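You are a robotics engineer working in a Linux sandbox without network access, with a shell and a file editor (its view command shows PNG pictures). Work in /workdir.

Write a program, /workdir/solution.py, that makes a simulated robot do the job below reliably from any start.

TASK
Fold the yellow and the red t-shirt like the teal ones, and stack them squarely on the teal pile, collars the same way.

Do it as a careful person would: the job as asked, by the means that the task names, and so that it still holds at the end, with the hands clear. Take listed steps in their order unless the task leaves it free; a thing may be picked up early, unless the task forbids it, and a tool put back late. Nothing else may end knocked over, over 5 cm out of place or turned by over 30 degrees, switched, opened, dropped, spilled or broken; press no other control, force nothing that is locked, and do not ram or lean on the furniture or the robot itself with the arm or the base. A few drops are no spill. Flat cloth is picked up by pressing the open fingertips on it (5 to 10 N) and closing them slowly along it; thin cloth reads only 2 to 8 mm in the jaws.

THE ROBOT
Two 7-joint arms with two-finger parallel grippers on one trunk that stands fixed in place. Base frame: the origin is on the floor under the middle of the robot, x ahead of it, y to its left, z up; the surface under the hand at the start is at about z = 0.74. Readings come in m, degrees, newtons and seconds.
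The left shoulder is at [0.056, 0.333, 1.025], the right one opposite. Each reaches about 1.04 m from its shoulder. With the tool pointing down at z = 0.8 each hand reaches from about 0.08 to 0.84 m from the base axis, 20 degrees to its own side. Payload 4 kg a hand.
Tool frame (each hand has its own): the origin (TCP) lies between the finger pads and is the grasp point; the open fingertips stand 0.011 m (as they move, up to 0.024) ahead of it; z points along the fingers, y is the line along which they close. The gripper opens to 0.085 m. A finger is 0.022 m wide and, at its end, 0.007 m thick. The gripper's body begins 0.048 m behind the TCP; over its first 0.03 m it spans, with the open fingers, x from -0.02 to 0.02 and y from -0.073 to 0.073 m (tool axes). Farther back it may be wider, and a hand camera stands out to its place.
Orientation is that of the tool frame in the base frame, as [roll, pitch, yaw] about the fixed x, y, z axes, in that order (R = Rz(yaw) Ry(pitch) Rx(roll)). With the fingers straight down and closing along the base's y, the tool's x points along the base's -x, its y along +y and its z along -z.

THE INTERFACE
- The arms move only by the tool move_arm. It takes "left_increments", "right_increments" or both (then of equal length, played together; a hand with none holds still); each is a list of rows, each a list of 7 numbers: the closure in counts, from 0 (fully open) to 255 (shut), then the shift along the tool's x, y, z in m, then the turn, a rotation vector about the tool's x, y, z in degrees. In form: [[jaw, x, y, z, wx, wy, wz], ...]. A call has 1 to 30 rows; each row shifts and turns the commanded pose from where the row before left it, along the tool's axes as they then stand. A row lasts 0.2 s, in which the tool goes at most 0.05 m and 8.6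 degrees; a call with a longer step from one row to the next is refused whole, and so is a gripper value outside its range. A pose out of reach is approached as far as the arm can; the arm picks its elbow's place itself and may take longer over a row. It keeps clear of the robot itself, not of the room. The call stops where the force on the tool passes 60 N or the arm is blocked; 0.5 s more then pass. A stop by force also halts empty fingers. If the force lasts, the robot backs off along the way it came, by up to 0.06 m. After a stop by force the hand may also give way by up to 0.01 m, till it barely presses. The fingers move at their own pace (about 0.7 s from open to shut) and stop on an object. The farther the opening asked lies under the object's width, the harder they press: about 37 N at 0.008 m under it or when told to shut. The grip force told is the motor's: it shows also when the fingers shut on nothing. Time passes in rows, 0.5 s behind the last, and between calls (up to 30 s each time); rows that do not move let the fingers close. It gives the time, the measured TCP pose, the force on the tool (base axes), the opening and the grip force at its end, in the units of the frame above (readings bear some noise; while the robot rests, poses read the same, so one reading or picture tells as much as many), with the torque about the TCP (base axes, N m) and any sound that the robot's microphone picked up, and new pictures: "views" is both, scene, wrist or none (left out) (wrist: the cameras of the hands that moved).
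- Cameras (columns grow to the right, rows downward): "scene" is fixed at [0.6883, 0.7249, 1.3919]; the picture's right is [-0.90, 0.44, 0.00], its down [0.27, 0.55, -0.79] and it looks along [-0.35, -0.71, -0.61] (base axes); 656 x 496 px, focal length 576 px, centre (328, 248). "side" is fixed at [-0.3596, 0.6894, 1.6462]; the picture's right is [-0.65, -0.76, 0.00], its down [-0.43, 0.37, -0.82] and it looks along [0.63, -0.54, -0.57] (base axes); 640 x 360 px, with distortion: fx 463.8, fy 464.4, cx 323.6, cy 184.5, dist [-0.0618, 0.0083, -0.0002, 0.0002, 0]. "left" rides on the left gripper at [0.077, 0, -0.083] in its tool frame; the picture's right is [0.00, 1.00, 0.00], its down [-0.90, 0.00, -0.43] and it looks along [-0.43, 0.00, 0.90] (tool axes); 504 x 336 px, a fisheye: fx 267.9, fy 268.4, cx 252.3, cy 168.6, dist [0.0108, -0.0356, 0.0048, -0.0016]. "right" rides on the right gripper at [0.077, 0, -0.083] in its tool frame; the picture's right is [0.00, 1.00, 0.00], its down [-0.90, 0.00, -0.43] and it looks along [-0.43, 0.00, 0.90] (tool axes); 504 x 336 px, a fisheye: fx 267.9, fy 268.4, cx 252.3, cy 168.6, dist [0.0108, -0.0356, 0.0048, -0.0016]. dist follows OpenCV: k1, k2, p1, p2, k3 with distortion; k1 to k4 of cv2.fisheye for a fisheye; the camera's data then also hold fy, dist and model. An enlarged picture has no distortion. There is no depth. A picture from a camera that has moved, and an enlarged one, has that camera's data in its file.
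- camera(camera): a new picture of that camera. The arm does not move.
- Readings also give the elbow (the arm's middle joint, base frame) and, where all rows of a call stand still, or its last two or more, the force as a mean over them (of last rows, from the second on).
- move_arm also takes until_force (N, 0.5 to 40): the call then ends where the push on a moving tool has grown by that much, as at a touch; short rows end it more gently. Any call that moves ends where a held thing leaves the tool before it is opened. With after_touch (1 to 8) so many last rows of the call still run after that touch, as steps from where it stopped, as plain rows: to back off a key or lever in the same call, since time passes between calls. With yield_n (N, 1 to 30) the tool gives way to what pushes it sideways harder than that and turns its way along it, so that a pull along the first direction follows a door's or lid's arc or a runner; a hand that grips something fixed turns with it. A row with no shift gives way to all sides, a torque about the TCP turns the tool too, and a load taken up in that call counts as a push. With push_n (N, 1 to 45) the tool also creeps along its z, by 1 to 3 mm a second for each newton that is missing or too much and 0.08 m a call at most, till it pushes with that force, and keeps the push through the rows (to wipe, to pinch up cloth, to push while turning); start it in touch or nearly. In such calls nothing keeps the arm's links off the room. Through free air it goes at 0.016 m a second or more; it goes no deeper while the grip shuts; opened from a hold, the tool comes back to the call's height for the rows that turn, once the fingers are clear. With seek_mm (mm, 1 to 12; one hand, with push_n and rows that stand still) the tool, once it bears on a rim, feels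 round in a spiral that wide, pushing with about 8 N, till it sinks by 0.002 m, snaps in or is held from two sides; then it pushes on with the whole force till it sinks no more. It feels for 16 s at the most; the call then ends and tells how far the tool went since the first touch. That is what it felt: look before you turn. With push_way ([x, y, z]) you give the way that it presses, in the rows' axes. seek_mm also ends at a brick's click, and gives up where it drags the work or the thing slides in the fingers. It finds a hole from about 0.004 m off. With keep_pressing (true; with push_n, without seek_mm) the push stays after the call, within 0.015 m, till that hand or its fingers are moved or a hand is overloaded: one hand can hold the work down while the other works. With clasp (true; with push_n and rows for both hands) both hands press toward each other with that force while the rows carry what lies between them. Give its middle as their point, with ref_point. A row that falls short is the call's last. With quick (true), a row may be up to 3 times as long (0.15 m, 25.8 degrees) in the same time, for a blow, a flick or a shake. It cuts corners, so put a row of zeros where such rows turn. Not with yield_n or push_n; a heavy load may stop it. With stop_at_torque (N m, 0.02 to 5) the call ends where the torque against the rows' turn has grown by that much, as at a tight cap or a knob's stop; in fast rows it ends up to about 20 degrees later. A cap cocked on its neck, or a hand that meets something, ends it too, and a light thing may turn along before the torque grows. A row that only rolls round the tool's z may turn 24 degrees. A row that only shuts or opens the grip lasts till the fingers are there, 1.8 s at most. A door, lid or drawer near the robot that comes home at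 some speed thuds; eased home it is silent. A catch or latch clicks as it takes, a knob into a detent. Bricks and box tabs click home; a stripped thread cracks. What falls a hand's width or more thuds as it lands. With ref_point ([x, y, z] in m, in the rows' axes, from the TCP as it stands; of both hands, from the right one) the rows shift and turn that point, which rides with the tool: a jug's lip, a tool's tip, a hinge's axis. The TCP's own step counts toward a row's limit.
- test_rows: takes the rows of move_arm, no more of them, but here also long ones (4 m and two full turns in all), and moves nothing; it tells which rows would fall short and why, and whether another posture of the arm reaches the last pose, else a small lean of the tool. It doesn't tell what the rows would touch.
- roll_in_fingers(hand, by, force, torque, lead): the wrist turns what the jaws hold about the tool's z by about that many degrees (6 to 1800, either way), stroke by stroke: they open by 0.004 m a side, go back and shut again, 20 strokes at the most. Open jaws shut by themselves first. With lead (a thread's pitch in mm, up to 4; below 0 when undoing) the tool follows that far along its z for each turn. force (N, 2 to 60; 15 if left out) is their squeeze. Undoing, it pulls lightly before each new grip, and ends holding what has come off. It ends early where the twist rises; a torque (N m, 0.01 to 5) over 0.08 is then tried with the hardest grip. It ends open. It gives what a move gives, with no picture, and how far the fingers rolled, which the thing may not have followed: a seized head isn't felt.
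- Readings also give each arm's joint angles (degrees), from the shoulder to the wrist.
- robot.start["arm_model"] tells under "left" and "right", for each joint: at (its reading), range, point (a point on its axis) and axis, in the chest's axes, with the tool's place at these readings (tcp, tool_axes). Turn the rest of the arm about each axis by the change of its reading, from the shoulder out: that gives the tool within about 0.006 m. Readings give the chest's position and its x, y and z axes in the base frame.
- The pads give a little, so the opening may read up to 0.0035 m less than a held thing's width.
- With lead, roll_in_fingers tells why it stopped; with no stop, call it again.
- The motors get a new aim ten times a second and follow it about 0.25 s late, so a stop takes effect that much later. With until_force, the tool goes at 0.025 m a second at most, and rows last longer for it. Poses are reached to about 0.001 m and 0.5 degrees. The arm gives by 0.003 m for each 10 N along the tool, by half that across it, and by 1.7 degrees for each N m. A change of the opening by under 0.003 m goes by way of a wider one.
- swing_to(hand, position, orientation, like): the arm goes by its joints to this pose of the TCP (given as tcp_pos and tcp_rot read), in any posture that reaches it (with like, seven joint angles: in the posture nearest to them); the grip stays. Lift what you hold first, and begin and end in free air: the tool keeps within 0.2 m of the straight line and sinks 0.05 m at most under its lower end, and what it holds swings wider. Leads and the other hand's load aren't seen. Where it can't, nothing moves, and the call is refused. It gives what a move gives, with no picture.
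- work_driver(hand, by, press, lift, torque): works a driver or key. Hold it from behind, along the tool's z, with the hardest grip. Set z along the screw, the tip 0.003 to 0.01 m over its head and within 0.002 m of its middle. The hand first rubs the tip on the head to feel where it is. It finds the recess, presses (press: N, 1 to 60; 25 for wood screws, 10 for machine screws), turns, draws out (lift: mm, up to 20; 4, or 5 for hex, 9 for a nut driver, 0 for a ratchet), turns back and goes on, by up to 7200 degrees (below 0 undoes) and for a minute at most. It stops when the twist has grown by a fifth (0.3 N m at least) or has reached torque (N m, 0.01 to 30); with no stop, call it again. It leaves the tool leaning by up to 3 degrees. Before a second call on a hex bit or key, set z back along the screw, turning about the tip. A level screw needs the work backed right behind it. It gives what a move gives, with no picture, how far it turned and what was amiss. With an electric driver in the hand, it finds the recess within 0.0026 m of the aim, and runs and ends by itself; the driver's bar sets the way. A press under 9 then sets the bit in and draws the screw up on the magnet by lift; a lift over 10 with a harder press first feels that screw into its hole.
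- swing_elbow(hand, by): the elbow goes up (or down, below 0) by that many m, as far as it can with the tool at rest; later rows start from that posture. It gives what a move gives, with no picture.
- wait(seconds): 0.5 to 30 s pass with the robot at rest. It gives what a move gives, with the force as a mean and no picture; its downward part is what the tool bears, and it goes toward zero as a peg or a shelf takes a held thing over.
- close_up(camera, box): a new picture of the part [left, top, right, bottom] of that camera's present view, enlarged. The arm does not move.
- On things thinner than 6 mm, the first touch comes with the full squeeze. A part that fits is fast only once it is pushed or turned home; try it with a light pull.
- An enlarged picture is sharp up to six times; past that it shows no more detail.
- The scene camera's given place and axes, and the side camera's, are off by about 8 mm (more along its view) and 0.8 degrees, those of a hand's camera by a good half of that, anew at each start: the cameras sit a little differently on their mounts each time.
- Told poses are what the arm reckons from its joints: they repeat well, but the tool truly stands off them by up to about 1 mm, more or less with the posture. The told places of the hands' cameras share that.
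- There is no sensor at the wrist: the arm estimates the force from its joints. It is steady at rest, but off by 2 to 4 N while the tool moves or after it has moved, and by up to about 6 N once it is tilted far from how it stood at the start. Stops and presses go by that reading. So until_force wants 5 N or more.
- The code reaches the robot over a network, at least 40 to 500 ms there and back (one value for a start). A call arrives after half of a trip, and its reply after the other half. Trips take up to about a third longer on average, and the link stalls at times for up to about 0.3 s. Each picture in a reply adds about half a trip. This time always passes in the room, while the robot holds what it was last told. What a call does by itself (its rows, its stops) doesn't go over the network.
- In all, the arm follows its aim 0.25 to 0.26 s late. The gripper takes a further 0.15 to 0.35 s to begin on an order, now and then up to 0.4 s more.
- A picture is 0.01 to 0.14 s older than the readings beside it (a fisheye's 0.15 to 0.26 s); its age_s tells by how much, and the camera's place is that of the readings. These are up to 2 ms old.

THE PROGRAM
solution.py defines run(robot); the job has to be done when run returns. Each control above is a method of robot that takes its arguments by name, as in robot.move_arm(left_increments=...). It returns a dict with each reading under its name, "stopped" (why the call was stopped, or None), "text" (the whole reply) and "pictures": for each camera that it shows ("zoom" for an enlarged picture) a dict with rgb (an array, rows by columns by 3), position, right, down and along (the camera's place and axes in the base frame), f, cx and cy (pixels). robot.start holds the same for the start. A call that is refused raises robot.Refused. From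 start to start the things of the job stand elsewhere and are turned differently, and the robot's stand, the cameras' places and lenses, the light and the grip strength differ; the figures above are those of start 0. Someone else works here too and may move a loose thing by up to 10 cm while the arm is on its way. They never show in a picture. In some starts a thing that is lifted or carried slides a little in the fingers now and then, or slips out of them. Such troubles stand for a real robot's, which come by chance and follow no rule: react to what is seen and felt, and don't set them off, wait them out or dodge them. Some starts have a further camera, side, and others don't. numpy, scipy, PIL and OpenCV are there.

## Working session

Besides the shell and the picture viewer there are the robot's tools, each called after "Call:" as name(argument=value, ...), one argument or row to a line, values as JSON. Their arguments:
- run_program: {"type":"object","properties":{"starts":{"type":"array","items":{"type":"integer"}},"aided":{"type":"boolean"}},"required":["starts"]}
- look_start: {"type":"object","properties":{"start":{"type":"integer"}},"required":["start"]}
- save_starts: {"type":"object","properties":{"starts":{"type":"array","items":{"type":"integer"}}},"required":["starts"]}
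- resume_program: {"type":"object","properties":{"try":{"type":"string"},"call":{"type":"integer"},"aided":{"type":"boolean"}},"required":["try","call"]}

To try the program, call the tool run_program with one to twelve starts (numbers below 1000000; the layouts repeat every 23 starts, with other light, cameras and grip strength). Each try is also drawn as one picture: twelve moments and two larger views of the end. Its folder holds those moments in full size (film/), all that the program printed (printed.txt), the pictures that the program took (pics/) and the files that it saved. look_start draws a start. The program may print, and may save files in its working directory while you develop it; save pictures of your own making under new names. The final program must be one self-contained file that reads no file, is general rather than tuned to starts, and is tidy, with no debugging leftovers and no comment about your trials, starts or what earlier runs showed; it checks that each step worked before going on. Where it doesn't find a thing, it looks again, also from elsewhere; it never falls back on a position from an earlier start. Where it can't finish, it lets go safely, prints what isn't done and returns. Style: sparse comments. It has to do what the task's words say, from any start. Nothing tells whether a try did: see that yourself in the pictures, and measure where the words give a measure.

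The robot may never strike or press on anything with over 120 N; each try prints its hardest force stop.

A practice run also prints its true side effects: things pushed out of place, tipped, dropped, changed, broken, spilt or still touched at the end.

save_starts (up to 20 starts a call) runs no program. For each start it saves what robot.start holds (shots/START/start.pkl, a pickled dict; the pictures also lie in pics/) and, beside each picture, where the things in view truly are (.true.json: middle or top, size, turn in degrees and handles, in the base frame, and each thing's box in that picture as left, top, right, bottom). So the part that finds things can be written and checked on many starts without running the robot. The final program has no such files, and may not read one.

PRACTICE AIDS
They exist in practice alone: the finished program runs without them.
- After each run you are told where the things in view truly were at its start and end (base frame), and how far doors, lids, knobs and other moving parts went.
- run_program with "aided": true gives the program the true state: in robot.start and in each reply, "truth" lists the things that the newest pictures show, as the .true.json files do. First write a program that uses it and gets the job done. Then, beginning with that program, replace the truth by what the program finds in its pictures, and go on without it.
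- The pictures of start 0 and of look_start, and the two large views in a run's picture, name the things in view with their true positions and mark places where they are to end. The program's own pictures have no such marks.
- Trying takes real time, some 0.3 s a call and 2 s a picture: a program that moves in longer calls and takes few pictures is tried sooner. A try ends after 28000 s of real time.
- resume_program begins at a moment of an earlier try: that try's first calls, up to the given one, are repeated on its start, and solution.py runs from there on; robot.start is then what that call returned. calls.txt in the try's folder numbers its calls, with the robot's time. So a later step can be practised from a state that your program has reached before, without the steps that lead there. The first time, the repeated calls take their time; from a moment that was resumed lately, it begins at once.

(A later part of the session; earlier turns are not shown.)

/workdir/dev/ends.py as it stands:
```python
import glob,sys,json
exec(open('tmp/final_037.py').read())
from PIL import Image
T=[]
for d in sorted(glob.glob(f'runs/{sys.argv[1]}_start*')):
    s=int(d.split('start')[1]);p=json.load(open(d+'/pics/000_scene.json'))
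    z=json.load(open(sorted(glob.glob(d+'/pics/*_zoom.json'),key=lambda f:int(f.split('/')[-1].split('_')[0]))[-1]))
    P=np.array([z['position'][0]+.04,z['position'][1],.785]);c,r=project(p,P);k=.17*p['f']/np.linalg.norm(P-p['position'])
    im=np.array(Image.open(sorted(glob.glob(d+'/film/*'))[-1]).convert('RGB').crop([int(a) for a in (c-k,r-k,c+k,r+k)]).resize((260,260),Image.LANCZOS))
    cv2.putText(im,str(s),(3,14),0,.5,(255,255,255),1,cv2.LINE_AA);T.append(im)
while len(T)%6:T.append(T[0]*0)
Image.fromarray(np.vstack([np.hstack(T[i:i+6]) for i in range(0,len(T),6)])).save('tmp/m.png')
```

Call:
run_program(
  starts=[138,139,141,143,144,148,149,150,152,153,155,156],
  aided=false,
)

```text
start 138: the program ran to its end; ended at 1414 s after 465 calls; force stops 0; side effects: none; picture: runs/040_start138/film.png
truly, at the start (base frame, m): yellow t-shirt middle [0.498, 0.366, 0.766], its own corners (two of the hem, then the upper outer ends) [[0.517, 0.364, 0.741], [0.468, 0.41, 0.741], [0.437, 0.438, 0.745], [0.582, 0.314, 0.741]], the middle of its top edge [0.465, 0.476, 0.741], 24% lying open; red t-shirt middle [0.628, -0.416, 0.766], its own corners (two of the hem, then the upper outer ends) [[0.647, -0.416, 0.741], [0.597, -0.373, 0.741], [0.564, -0.345, 0.745], [0.714, -0.465, 0.741]], the middle of its top edge [0.591, -0.307, 0.741], 24% lying open; folded teal t-shirt middle [0.335, -0.385, 0.771], turned -89.0 degrees; folded teal t-shirt middle [0.345, -0.381, 0.75], turned -91.0 degrees
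truly, at the end (base frame, m): yellow t-shirt middle [0.328, -0.378, 0.792], its own corners (two of the hem, then the upper outer ends) [[0.453, -0.372, 0.783], [0.438, -0.409, 0.785], [0.344, -0.33, 0.796], [0.357, -0.324, 0.791]], the middle of its top edge [0.437, -0.378, 0.788], 25% lying open; red t-shirt middle [0.329, -0.383, 0.814], its own corners (two of the hem, then the upper outer ends) [[0.437, -0.368, 0.796], [0.447, -0.44, 0.801], [0.363, -0.348, 0.822], [0.339, -0.332, 0.828]], the middle of its top edge [0.435, -0.394, 0.801], 24% lying open
The red t-shirt has to be folded anew: it lies askew.

start 139: the program ran to its end; ended at 814 s after 303 calls; force stops 0; side effects: none; picture: runs/040_start139/film.png
truly, at the start (base frame, m): yellow t-shirt middle [0.526, 0.305, 0.766], its own corners (two of the hem, then the upper outer ends) [[0.541, 0.293, 0.741], [0.525, 0.358, 0.741], [0.515, 0.399, 0.745], [0.568, 0.215, 0.741]], the middle of its top edge [0.559, 0.415, 0.741], 24% lying open; red t-shirt middle [0.749, -0.368, 0.766], its own corners (two of the hem, then the upper outer ends) [[0.766, -0.359, 0.741], [0.7, -0.347, 0.741], [0.658, -0.34, 0.745], [0.848, -0.365, 0.741]], the middle of its top edge [0.661, -0.293, 0.741], 24% lying open; folded teal t-shirt middle [0.435, -0.385, 0.771], turned -89.0 degrees; folded teal t-shirt middle [0.445, -0.38, 0.75], turned -91.0 degrees
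truly, at the end (base frame, m): yellow t-shirt middle [0.438, -0.383, 0.792], its own corners (two of the hem, then the upper outer ends) [[0.537, -0.351, 0.785], [0.522, -0.42, 0.786], [0.469, -0.341, 0.798], [0.483, -0.327, 0.794]], the middle of its top edge [0.551, -0.384, 0.782], 26% lying open; red t-shirt middle [0.434, -0.382, 0.815], its own corners (two of the hem, then the upper outer ends) [[0.541, -0.338, 0.807], [0.533, -0.391, 0.793], [0.477, -0.322, 0.821], [0.469, -0.346, 0.817]], the middle of its top edge [0.533, -0.383, 0.797], 24% lying open

start 141: the program ran to its end; ended at 1353 s after 467 calls; force stops 0; side effects: none; picture: runs/040_start141/film.png
truly, at the start (base frame, m): yellow t-shirt middle [0.482, 0.319, 0.766], its own corners (two of the hem, then the upper outer ends) [[0.497, 0.307, 0.741], [0.481, 0.372, 0.741], [0.471, 0.413, 0.745], [0.525, 0.229, 0.741]], the middle of its top edge [0.515, 0.429, 0.741], 24% lying open; red t-shirt middle [0.756, -0.397, 0.766], its own corners (two of the hem, then the upper outer ends) [[0.775, -0.398, 0.741], [0.725, -0.354, 0.741], [0.693, -0.326, 0.745], [0.841, -0.447, 0.741]], the middle of its top edge [0.72, -0.288, 0.741], 24% lying open; folded teal t-shirt middle [0.435, -0.385, 0.771], turned -89.0 degrees; folded teal t-shirt middle [0.445, -0.381, 0.75], turned -91.0 degrees
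truly, at the end (base frame, m): yellow t-shirt middle [0.427, -0.382, 0.792], its own corners (two of the hem, then the upper outer ends) [[0.526, -0.381, 0.786], [0.526, -0.42, 0.786], [0.457, -0.327, 0.799], [0.481, -0.34, 0.794]], the middle of its top edge [0.542, -0.387, 0.783], 26% lying open; red t-shirt middle [0.442, -0.381, 0.813], its own corners (two of the hem, then the upper outer ends) [[0.546, -0.368, 0.792], [0.547, -0.434, 0.796], [0.458, -0.345, 0.823], [0.5, -0.334, 0.821]], the middle of its top edge [0.551, -0.407, 0.792], 27% lying open
The red t-shirt has to be folded anew: its collar is out of place.

start 143: the program ran to its end; ended at 852 s after 301 calls; force stops 0; side effects: none; picture: runs/040_start143/film.png
truly, at the start (base frame, m): yellow t-shirt middle [0.535, 0.3, 0.766], its own corners (two of the hem, then the upper outer ends) [[0.552, 0.293, 0.741], [0.52, 0.351, 0.741], [0.499, 0.388, 0.745], [0.599, 0.225, 0.741]], the middle of its top edge [0.537, 0.415, 0.741], 24% lying open; red t-shirt middle [0.747, -0.413, 0.766], its own corners (two of the hem, then the upper outer ends) [[0.765, -0.409, 0.741], [0.706, -0.378, 0.741], [0.668, -0.359, 0.745], [0.841, -0.441, 0.741]], the middle of its top edge [0.686, -0.315, 0.741], 24% lying open; folded teal t-shirt middle [0.435, -0.385, 0.771], turned -89.0 degrees; folded teal t-shirt middle [0.445, -0.381, 0.75], turned -91.0 degrees
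truly, at the end (base frame, m): yellow t-shirt middle [0.419, -0.387, 0.792], its own corners (two of the hem, then the upper outer ends) [[0.507, -0.38, 0.786], [0.513, -0.413, 0.786], [0.47, -0.339, 0.796], [0.445, -0.364, 0.793]], the middle of its top edge [0.539, -0.396, 0.783], 26% lying open; red t-shirt middle [0.438, -0.383, 0.812], its own corners (two of the hem, then the upper outer ends) [[0.533, -0.351, 0.792], [0.532, -0.434, 0.795], [0.469, -0.438, 0.815], [0.49, -0.436, 0.815]], the middle of its top edge [0.548, -0.376, 0.781], 26% lying open

start 144: the program ran to its end; ended at 1064 s after 356 calls; force stops 0; side effects: none; picture: runs/040_start144/film.png
truly, at the start (base frame, m): yellow t-shirt middle [0.47, 0.289, 0.766], its own corners (two of the hem, then the upper outer ends) [[0.489, 0.289, 0.741], [0.438, 0.332, 0.741], [0.406, 0.359, 0.745], [0.556, 0.241, 0.741]], the middle of its top edge [0.432, 0.398, 0.741], 24% lying open; red t-shirt middle [0.678, -0.431, 0.766], its own corners (two of the hem, then the upper outer ends) [[0.696, -0.426, 0.741], [0.636, -0.399, 0.741], [0.597, -0.382, 0.745], [0.775, -0.453, 0.741]], the middle of its top edge [0.611, -0.337, 0.741], 24% lying open; folded teal t-shirt middle [0.385, -0.435, 0.771], turned -89.0 degrees; folded teal t-shirt middle [0.395, -0.431, 0.75], turned -91.0 degrees
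truly, at the end (base frame, m): yellow t-shirt middle [0.378, -0.437, 0.794], its own corners (two of the hem, then the upper outer ends) [[0.48, -0.392, 0.785], [0.449, -0.479, 0.784], [0.426, -0.51, 0.789], [0.398, -0.476, 0.806]], the middle of its top edge [0.495, -0.431, 0.783], 27% lying open; red t-shirt middle [0.376, -0.435, 0.815], its own corners (two of the hem, then the upper outer ends) [[0.481, -0.362, 0.798], [0.475, -0.495, 0.806], [0.418, -0.476, 0.821], [0.423, -0.49, 0.825]], the middle of its top edge [0.479, -0.424, 0.795], 26% lying open
Gripping the red t-shirt anew: the cloth is not in the fingers.

start 148: the program ran to its end; ended at 1457 s after 515 calls; force stops 0; side effects: none; picture: runs/040_start148/film.png
truly, at the start (base frame, m): yellow t-shirt middle [0.609, 0.334, 0.766], its own corners (two of the hem, then the upper outer ends) [[0.628, 0.33, 0.741], [0.586, 0.383, 0.741], [0.56, 0.415, 0.745], [0.685, 0.271, 0.741]], the middle of its top edge [0.593, 0.448, 0.741], 24% lying open; red t-shirt middle [0.747, -0.377, 0.766], its own corners (two of the hem, then the upper outer ends) [[0.765, -0.374, 0.741], [0.707, -0.341, 0.741], [0.669, -0.322, 0.745], [0.841, -0.406, 0.741]], the middle of its top edge [0.687, -0.278, 0.741], 24% lying open; folded teal t-shirt middle [0.435, -0.385, 0.771], turned -89.0 degrees; folded teal t-shirt middle [0.445, -0.38, 0.75], turned -91.0 degrees
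truly, at the end (base frame, m): yellow t-shirt middle [0.437, -0.383, 0.792], its own corners (two of the hem, then the upper outer ends) [[0.532, -0.356, 0.783], [0.532, -0.419, 0.787], [0.481, -0.326, 0.797], [0.492, -0.356, 0.792]], the middle of its top edge [0.553, -0.385, 0.779], 25% lying open; red t-shirt middle [0.427, -0.382, 0.814], its own corners (two of the hem, then the upper outer ends) [[0.538, -0.349, 0.804], [0.52, -0.405, 0.814], [0.461, -0.339, 0.822], [0.47, -0.306, 0.819]], the middle of its top edge [0.53, -0.383, 0.809], 25% lying open
The red t-shirt has to be folded anew: its collar is out of place.

start 149: the program ran to its end; ended at 1456 s after 514 calls; force stops 0; side effects: none; picture: runs/040_start149/film.png
truly, at the start (base frame, m): yellow t-shirt middle [0.527, 0.329, 0.766], its own corners (two of the hem, then the upper outer ends) [[0.542, 0.318, 0.741], [0.522, 0.382, 0.741], [0.508, 0.422, 0.745], [0.575, 0.243, 0.741]], the middle of its top edge [0.551, 0.441, 0.741], 24% lying open; red t-shirt middle [0.68, -0.35, 0.766], its own corners (two of the hem, then the upper outer ends) [[0.699, -0.353, 0.741], [0.654, -0.304, 0.741], [0.625, -0.273, 0.745], [0.76, -0.408, 0.741]], the middle of its top edge [0.656, -0.238, 0.741], 24% lying open; folded teal t-shirt middle [0.385, -0.335, 0.771], turned -89.0 degrees; folded teal t-shirt middle [0.395, -0.331, 0.75], turned -91.0 degrees
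truly, at the end (base frame, m): yellow t-shirt middle [0.372, -0.337, 0.793], its own corners (two of the hem, then the upper outer ends) [[0.46, -0.308, 0.784], [0.439, -0.365, 0.783], [0.43, -0.387, 0.804], [0.407, -0.362, 0.803]], the middle of its top edge [0.488, -0.327, 0.783], 26% lying open; red t-shirt middle [0.381, -0.333, 0.815], its own corners (two of the hem, then the upper outer ends) [[0.481, -0.279, 0.804], [0.484, -0.377, 0.799], [0.422, -0.383, 0.818], [0.419, -0.385, 0.826]], the middle of its top edge [0.48, -0.332, 0.792], 25% lying open
The yellow t-shirt has to be folded anew: its collar is out of place.
Gripping the red t-shirt anew: the cloth is not in the fingers.

start 150: the program ran to its end; ended at 1396 s after 475 calls; force stops 0; side effects: none; picture: runs/040_start150/film.png
truly, at the start (base frame, m): yellow t-shirt middle [0.472, 0.291, 0.766], its own corners (two of the hem, then the upper outer ends) [[0.491, 0.29, 0.741], [0.442, 0.335, 0.741], [0.411, 0.363, 0.745], [0.557, 0.24, 0.741]], the middle of its top edge [0.439, 0.401, 0.741], 24% lying open; red t-shirt middle [0.675, -0.364, 0.766], its own corners (two of the hem, then the upper outer ends) [[0.693, -0.36, 0.741], [0.633, -0.331, 0.741], [0.595, -0.313, 0.745], [0.771, -0.389, 0.741]], the middle of its top edge [0.611, -0.269, 0.741], 24% lying open; folded teal t-shirt middle [0.385, -0.435, 0.771], turned -89.0 degrees; folded teal t-shirt middle [0.395, -0.43, 0.75], turned -91.0 degrees
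truly, at the end (base frame, m): yellow t-shirt middle [0.388, -0.428, 0.792], its own corners (two of the hem, then the upper outer ends) [[0.48, -0.383, 0.787], [0.462, -0.49, 0.783], [0.432, -0.383, 0.801], [0.432, -0.392, 0.793]], the middle of its top edge [0.501, -0.419, 0.778], 27% lying open; red t-shirt middle [0.383, -0.434, 0.814], its own corners (two of the hem, then the upper outer ends) [[0.469, -0.38, 0.804], [0.48, -0.448, 0.805], [0.427, -0.421, 0.809], [0.434, -0.488, 0.817]], the middle of its top edge [0.493, -0.449, 0.79], 27% lying open

start 152: the program ran to its end; ended at 3911 s after 1316 calls; force stops 0; side effects: none; picture: runs/040_start152/film.png
truly, at the start (base frame, m): yellow t-shirt middle [0.452, 0.307, 0.766], its own corners (two of the hem, then the upper outer ends) [[0.471, 0.307, 0.741], [0.42, 0.35, 0.741], [0.387, 0.376, 0.745], [0.539, 0.261, 0.741]], the middle of its top edge [0.413, 0.416, 0.741], 24% lying open; red t-shirt middle [0.643, -0.368, 0.766], its own corners (two of the hem, then the upper outer ends) [[0.661, -0.373, 0.741], [0.621, -0.319, 0.741], [0.596, -0.286, 0.745], [0.717, -0.434, 0.741]], the middle of its top edge [0.63, -0.254, 0.741], 24% lying open; folded teal t-shirt middle [0.335, -0.385, 0.771], turned -89.0 degrees; folded teal t-shirt middle [0.345, -0.381, 0.75], turned -91.0 degrees
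truly, at the end (base frame, m): yellow t-shirt middle [0.324, -0.391, 0.792], its own corners (two of the hem, then the upper outer ends) [[0.424, -0.363, 0.784], [0.397, -0.422, 0.786], [0.355, -0.393, 0.792], [0.37, -0.446, 0.798]], the middle of its top edge [0.444, -0.372, 0.783], 27% lying open; red t-shirt middle [0.334, -0.387, 0.812], its own corners (two of the hem, then the upper outer ends) [[0.436, -0.35, 0.798], [0.435, -0.414, 0.799], [0.38, -0.42, 0.811], [0.374, -0.43, 0.819]], the middle of its top edge [0.443, -0.394, 0.797], 27% lying open
The red t-shirt has to be folded anew: its size is off, its collar is out of place.
The red t-shirt has to be folded anew: its edges are off the pile's.
Gripping the red t-shirt anew: the cloth is not in the fingers.
Gripping the red t-shirt anew: the cloth is not in the fingers.
The red t-shirt has to be folded anew: a part sticks out.
The red t-shirt has to be folded anew: its collar is out of place.

start 153: the program ran to its end; ended at 1352 s after 447 calls; force stops 0; side effects: none; picture: runs/040_start153/film.png
truly, at the start (base frame, m): yellow t-shirt middle [0.492, -0.038, 0.766], its own corners (two of the hem, then the upper outer ends) [[0.509, -0.048, 0.741], [0.485, 0.015, 0.741], [0.469, 0.054, 0.745], [0.545, -0.121, 0.741]], the middle of its top edge [0.511, 0.075, 0.741], 24% lying open; red t-shirt middle [0.71, -0.703, 0.766], its own corners (two of the hem, then the upper outer ends) [[0.727, -0.694, 0.741], [0.661, -0.68, 0.741], [0.62, -0.672, 0.745], [0.809, -0.704, 0.741]], the middle of its top edge [0.625, -0.625, 0.741], 24% lying open; folded teal t-shirt middle [0.385, -0.735, 0.771], turned -89.0 degrees; folded teal t-shirt middle [0.395, -0.731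, 0.75], turned -91.0 degrees
truly, at the end (base frame, m): yellow t-shirt middle [0.385, -0.735, 0.793], its own corners (two of the hem, then the upper outer ends) [[0.5, -0.726, 0.786], [0.482, -0.775, 0.783], [0.419, -0.743, 0.794], [0.428, -0.789, 0.798]], the middle of its top edge [0.497, -0.731, 0.789], 24% lying open; red t-shirt middle [0.389, -0.732, 0.815], its own corners (two of the hem, then the upper outer ends) [[0.484, -0.71, 0.801], [0.475, -0.77, 0.812], [0.426, -0.675, 0.818], [0.432, -0.777, 0.816]], the middle of its top edge [0.492, -0.729, 0.794], 25% lying open

start 155: the program ran to its end; ended at 942 s after 331 calls; force stops 0; side effects: none; picture: runs/040_start155/film.png
truly, at the start (base frame, m): yellow t-shirt middle [0.521, 0.273, 0.766], its own corners (two of the hem, then the upper outer ends) [[0.54, 0.275, 0.741], [0.485, 0.313, 0.741], [0.45, 0.336, 0.745], [0.612, 0.234, 0.741]], the middle of its top edge [0.473, 0.378, 0.741], 24% lying open; red t-shirt middle [0.672, -0.474, 0.766], its own corners (two of the hem, then the upper outer ends) [[0.691, -0.474, 0.741], [0.64, -0.431, 0.741], [0.606, -0.405, 0.745], [0.76, -0.52, 0.741]], the middle of its top edge [0.632, -0.366, 0.741], 24% lying open; folded teal t-shirt middle [0.385, -0.435, 0.771], turned -89.0 degrees; folded teal t-shirt middle [0.395, -0.431, 0.75], turned -91.0 degrees
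truly, at the end (base frame, m): yellow t-shirt middle [0.379, -0.429, 0.793], its own corners (two of the hem, then the upper outer ends) [[0.482, -0.411, 0.787], [0.474, -0.461, 0.79], [0.42, -0.377, 0.799], [0.426, -0.371, 0.792]], the middle of its top edge [0.494, -0.438, 0.783], 25% lying open; red t-shirt middle [0.383, -0.44, 0.815], its own corners (two of the hem, then the upper outer ends) [[0.484, -0.406, 0.8], [0.494, -0.464, 0.794], [0.428, -0.505, 0.812], [0.402, -0.502, 0.822]], the middle of its top edge [0.491, -0.434, 0.796], 25% lying open

start 156: the program ran to its end; ended at 951 s after 326 calls; force stops 0; side effects: none; picture: runs/040_start156/film.png
truly, at the start (base frame, m): yellow t-shirt middle [0.662, 0.359, 0.766], its own corners (two of the hem, then the upper outer ends) [[0.68, 0.357, 0.741], [0.631, 0.403, 0.741], [0.6, 0.431, 0.745], [0.746, 0.307, 0.741]], the middle of its top edge [0.628, 0.469, 0.741], 24% lying open; red t-shirt middle [0.806, -0.37, 0.766], its own corners (two of the hem, then the upper outer ends) [[0.824, -0.368, 0.741], [0.768, -0.332, 0.741], [0.733, -0.309, 0.745], [0.898, -0.406, 0.741]], the middle of its top edge [0.754, -0.267, 0.741], 24% lying open; folded teal t-shirt middle [0.485, -0.335, 0.771], turned -89.0 degrees; folded teal t-shirt middle [0.495, -0.331, 0.75], turned -91.0 degrees
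truly, at the end (base frame, m): yellow t-shirt middle [0.487, -0.334, 0.792], its own corners (two of the hem, then the upper outer ends) [[0.581, -0.275, 0.79], [0.576, -0.388, 0.786], [0.536, -0.278, 0.797], [0.52, -0.323, 0.785]], the middle of its top edge [0.605, -0.342, 0.772], 27% lying open; red t-shirt middle [0.474, -0.328, 0.813], its own corners (two of the hem, then the upper outer ends) [[0.575, -0.301, 0.802], [0.585, -0.377, 0.803], [0.512, -0.274, 0.821], [0.507, -0.246, 0.817]], the middle of its top edge [0.583, -0.342, 0.8], 26% lying open
```

```bash
cd /workdir; python3 dev/judge.py 040
```

```text
138 483 yellow size-teal [5, -4] edges [3, 6, 8, 2] whole [3, 6, 8, 2] over [6] turn -2.7 collar [-18, 10] 0.71
138 522 red size-teal [-1, 4] edges [2, -9, 1, -6] whole [2, -9, 3, 0] over [6] turn -3.8 collar [-16, 2] 0.67
139 311 yellow size-teal [6, 1] edges [12, -6, 18, -5] whole [2, -6, 18, -3] over [5] turn -1.9 collar [-8, 2] 0.68
139 351 red size-teal [-6, -9] edges [11, 2, 5, -7] whole [6, 1, 6, -8] over [5] turn -2.9 collar [-2, 2] 0.74
141 485 yellow size-teal [5, -4] edges [-1, -1, 4, -5] whole [-1, -1, 4, -4] over [5] turn -2.3 collar [-4, -2] 0.66
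141 524 red size-teal [0, 12] edges [14, -10, 14, 2] whole [1, -10, 14, 2] over [3] turn -3.7 collar [-8, -16] 0.82
143 310 yellow size-teal [8, 9] edges [-8, -16, 0, -7] whole [-8, -16, 0, -3] over [8] turn -4.7 collar [-12, 6] 0.48
143 349 red size-teal [-2, 4] edges [11, 3, 9, 7] whole [-6, -13, 9, 7] over [7] turn 1.4 collar [-4, 4] 0.55
144 369 yellow size-teal [8, 0] edges [-1, -1, 7, 0] whole [-1, -1, 7, 0] over [5] turn -1.2 collar [-6, 2] 0.61
144 407 red size-teal [-3, 8] edges [-1, -1, -5, 7] whole [-1, -1, 2, 7] over [7] turn 2.0 collar [-4, 6] 0.57
148 537 yellow size-teal [4, -8] edges [6, 0, 10, -8] whole [2, 0, 10, -4] over [5] turn 0.3 collar [6, 0] 0.57
148 575 red size-teal [-3, 3] edges [-1, -5, -3, -2] whole [-1, -5, 6, -2] over [6] turn -0.9 collar [0, 2] 0.66
149 534 yellow size-teal [6, 4] edges [-5, -1, 2, 3] whole [-5, -1, 2, 3] over [6] turn 1.8 collar [-16, -6] 0.44
149 573 red size-teal [-2, -5] edges [6, 9, 4, 4] whole [-2, 1, 4, 4] over [3] turn 1.2 collar [-6, -10] 0.46
150 494 yellow size-teal [5, 7] edges [6, -2, 11, 5] whole [3, -2, 11, 5] over [6] turn 1.8 collar [6, 2] 0.48
150 533 red size-teal [6, 13] edges [2, -7, 8, 6] whole [2, -7, 8, 6] over [10] turn -0.9 collar [-2, -16] 0.52
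152 1354 yellow size-teal [14, 3] edges [-8, -4, 6, -1] whole [-8, -4, 6, -1] over [7] turn -0.4 collar [-18, 14] 0.73
152 1393 red size-teal [-1, 8] edges [9, -6, 7, 2] whole [-5, -6, 7, 2] over [7] turn -0.8 collar [-8, -12] 0.69
153 448 yellow size-teal [5, -7] edges [4, 5, 9, -1] whole [4, 4, 9, -1] over [5] turn -2.1 collar [-8, -2] 0.68
153 503 red size-teal [0, -1] edges [0, -2, 0, -3] whole [-3, -2, 0, 1] over [6] turn -0.4 collar [6, 2] 0.47
155 343 yellow size-teal [3, -5] edges [2, 2, 5, -3] whole [2, 2, 5, -3] over [10] turn 1.2 collar [-6, -8] 0.44
155 381 red size-teal [-1, 2] edges [6, -5, 5, -3] whole [6, -5, 5, -3] over [7] turn -0.8 collar [-6, 4] 0.64
156 338 yellow size-teal [6, 7] edges [7, -9, 13, -2] whole [3, -9, 13, -2] over [6] turn -1.0 collar [-2, -6] 0.62
156 377 red size-teal [3, 11] edges [-4, -7, -1, 4] whole [-4, -7, 10, 4] over [7] turn -1.1 collar [-10, -10] 0.68
```

View /workdir/tmp/m.png

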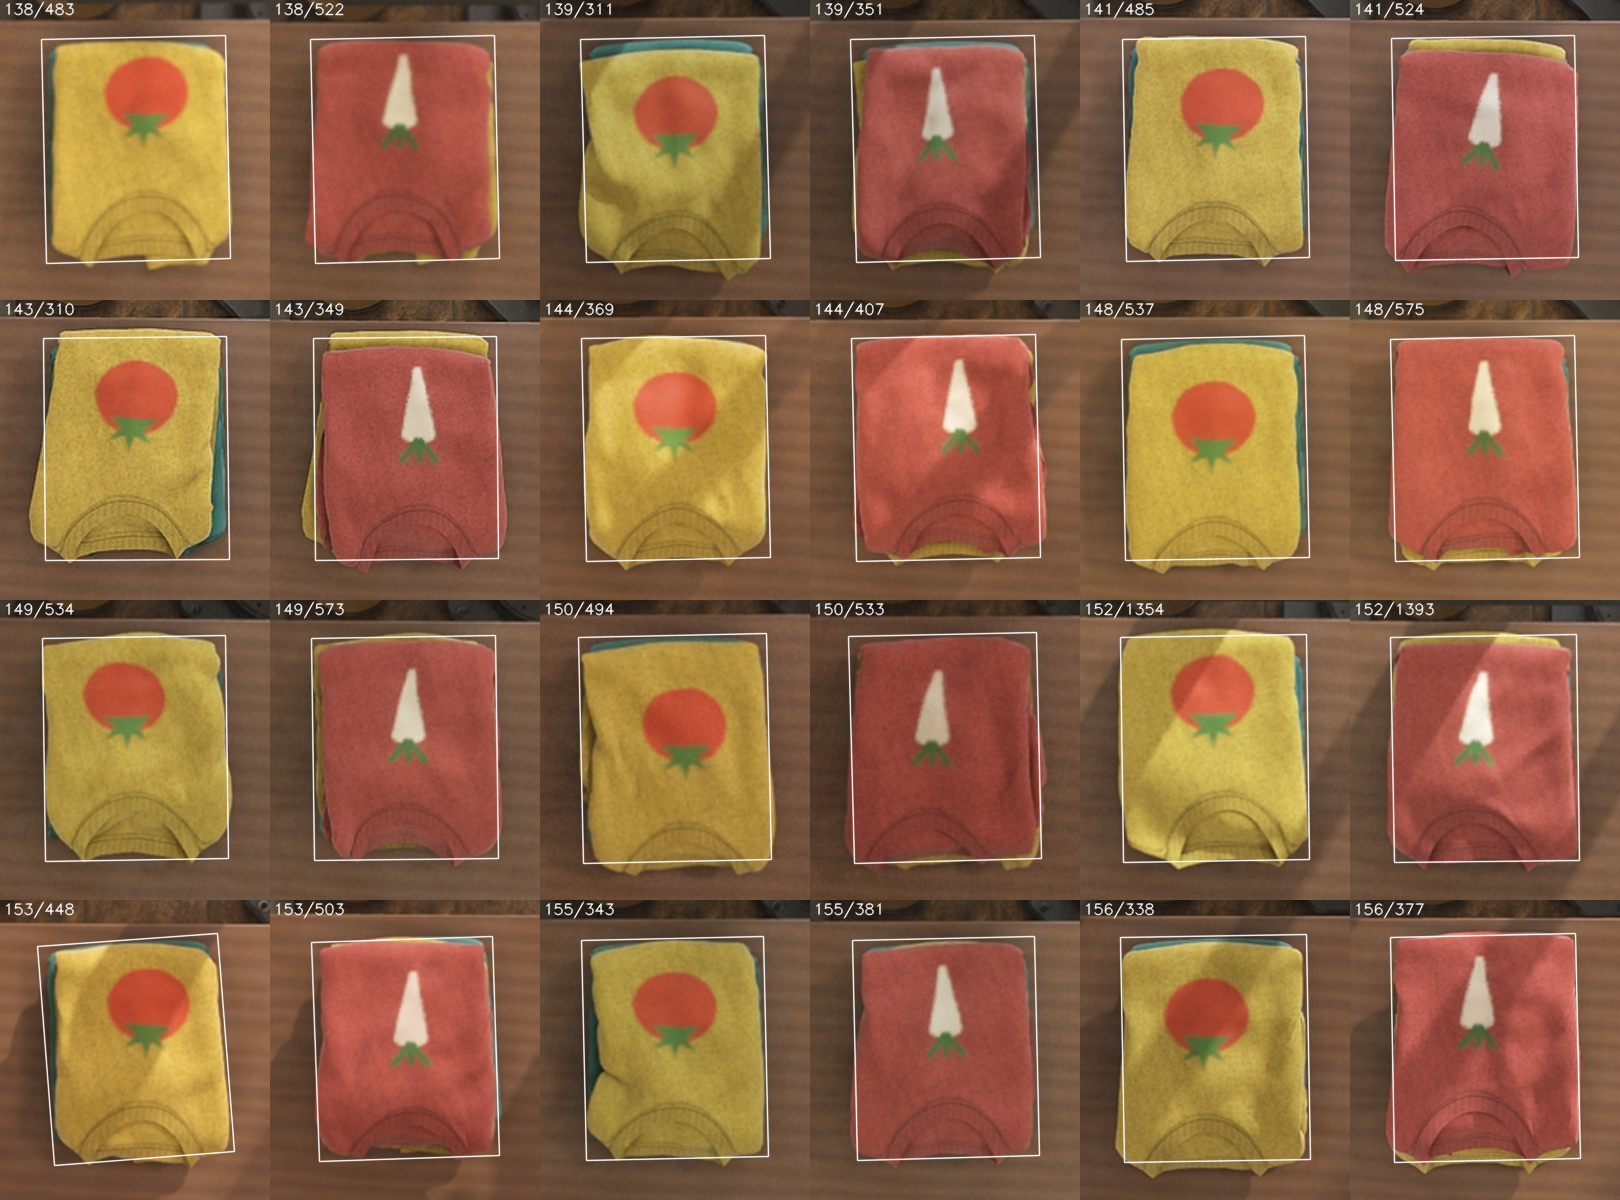

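```bash
cd /workdir && cmp solution.py tmp/final_040.py && echo same && python3 -m py_compile solution.py && echo compiles && grep -nE "open\(|np\.load|imread|imwrite|truth|pickle" solution.py; wc -l solution.py; python3 dev/ends.py 040 && ls -la tmp/m.png
```

```text
same
compiles
568:    def side_is_open(self, sign):
897:            sides = [sign for sign in (1, -1) if shirt.side_is_open(sign)]
1124 solution.py
-rw-r--r-- 1 agent agent 695577 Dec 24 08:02 tmp/m.png
```

View /workdir/tmp/m.png

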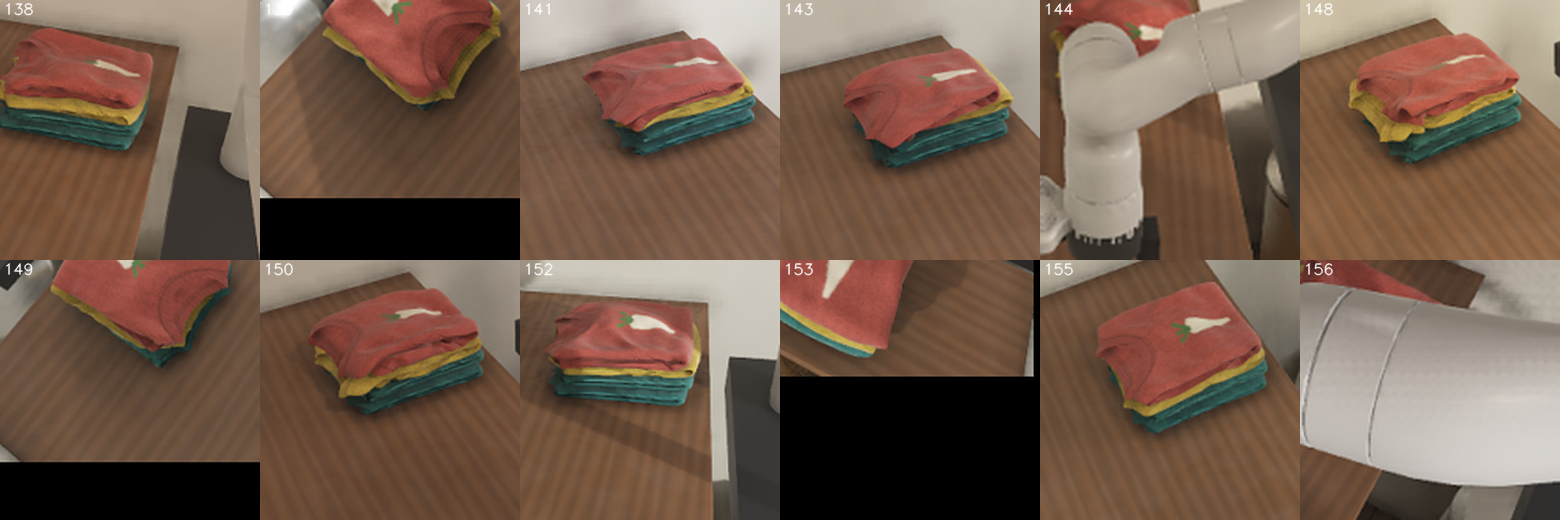

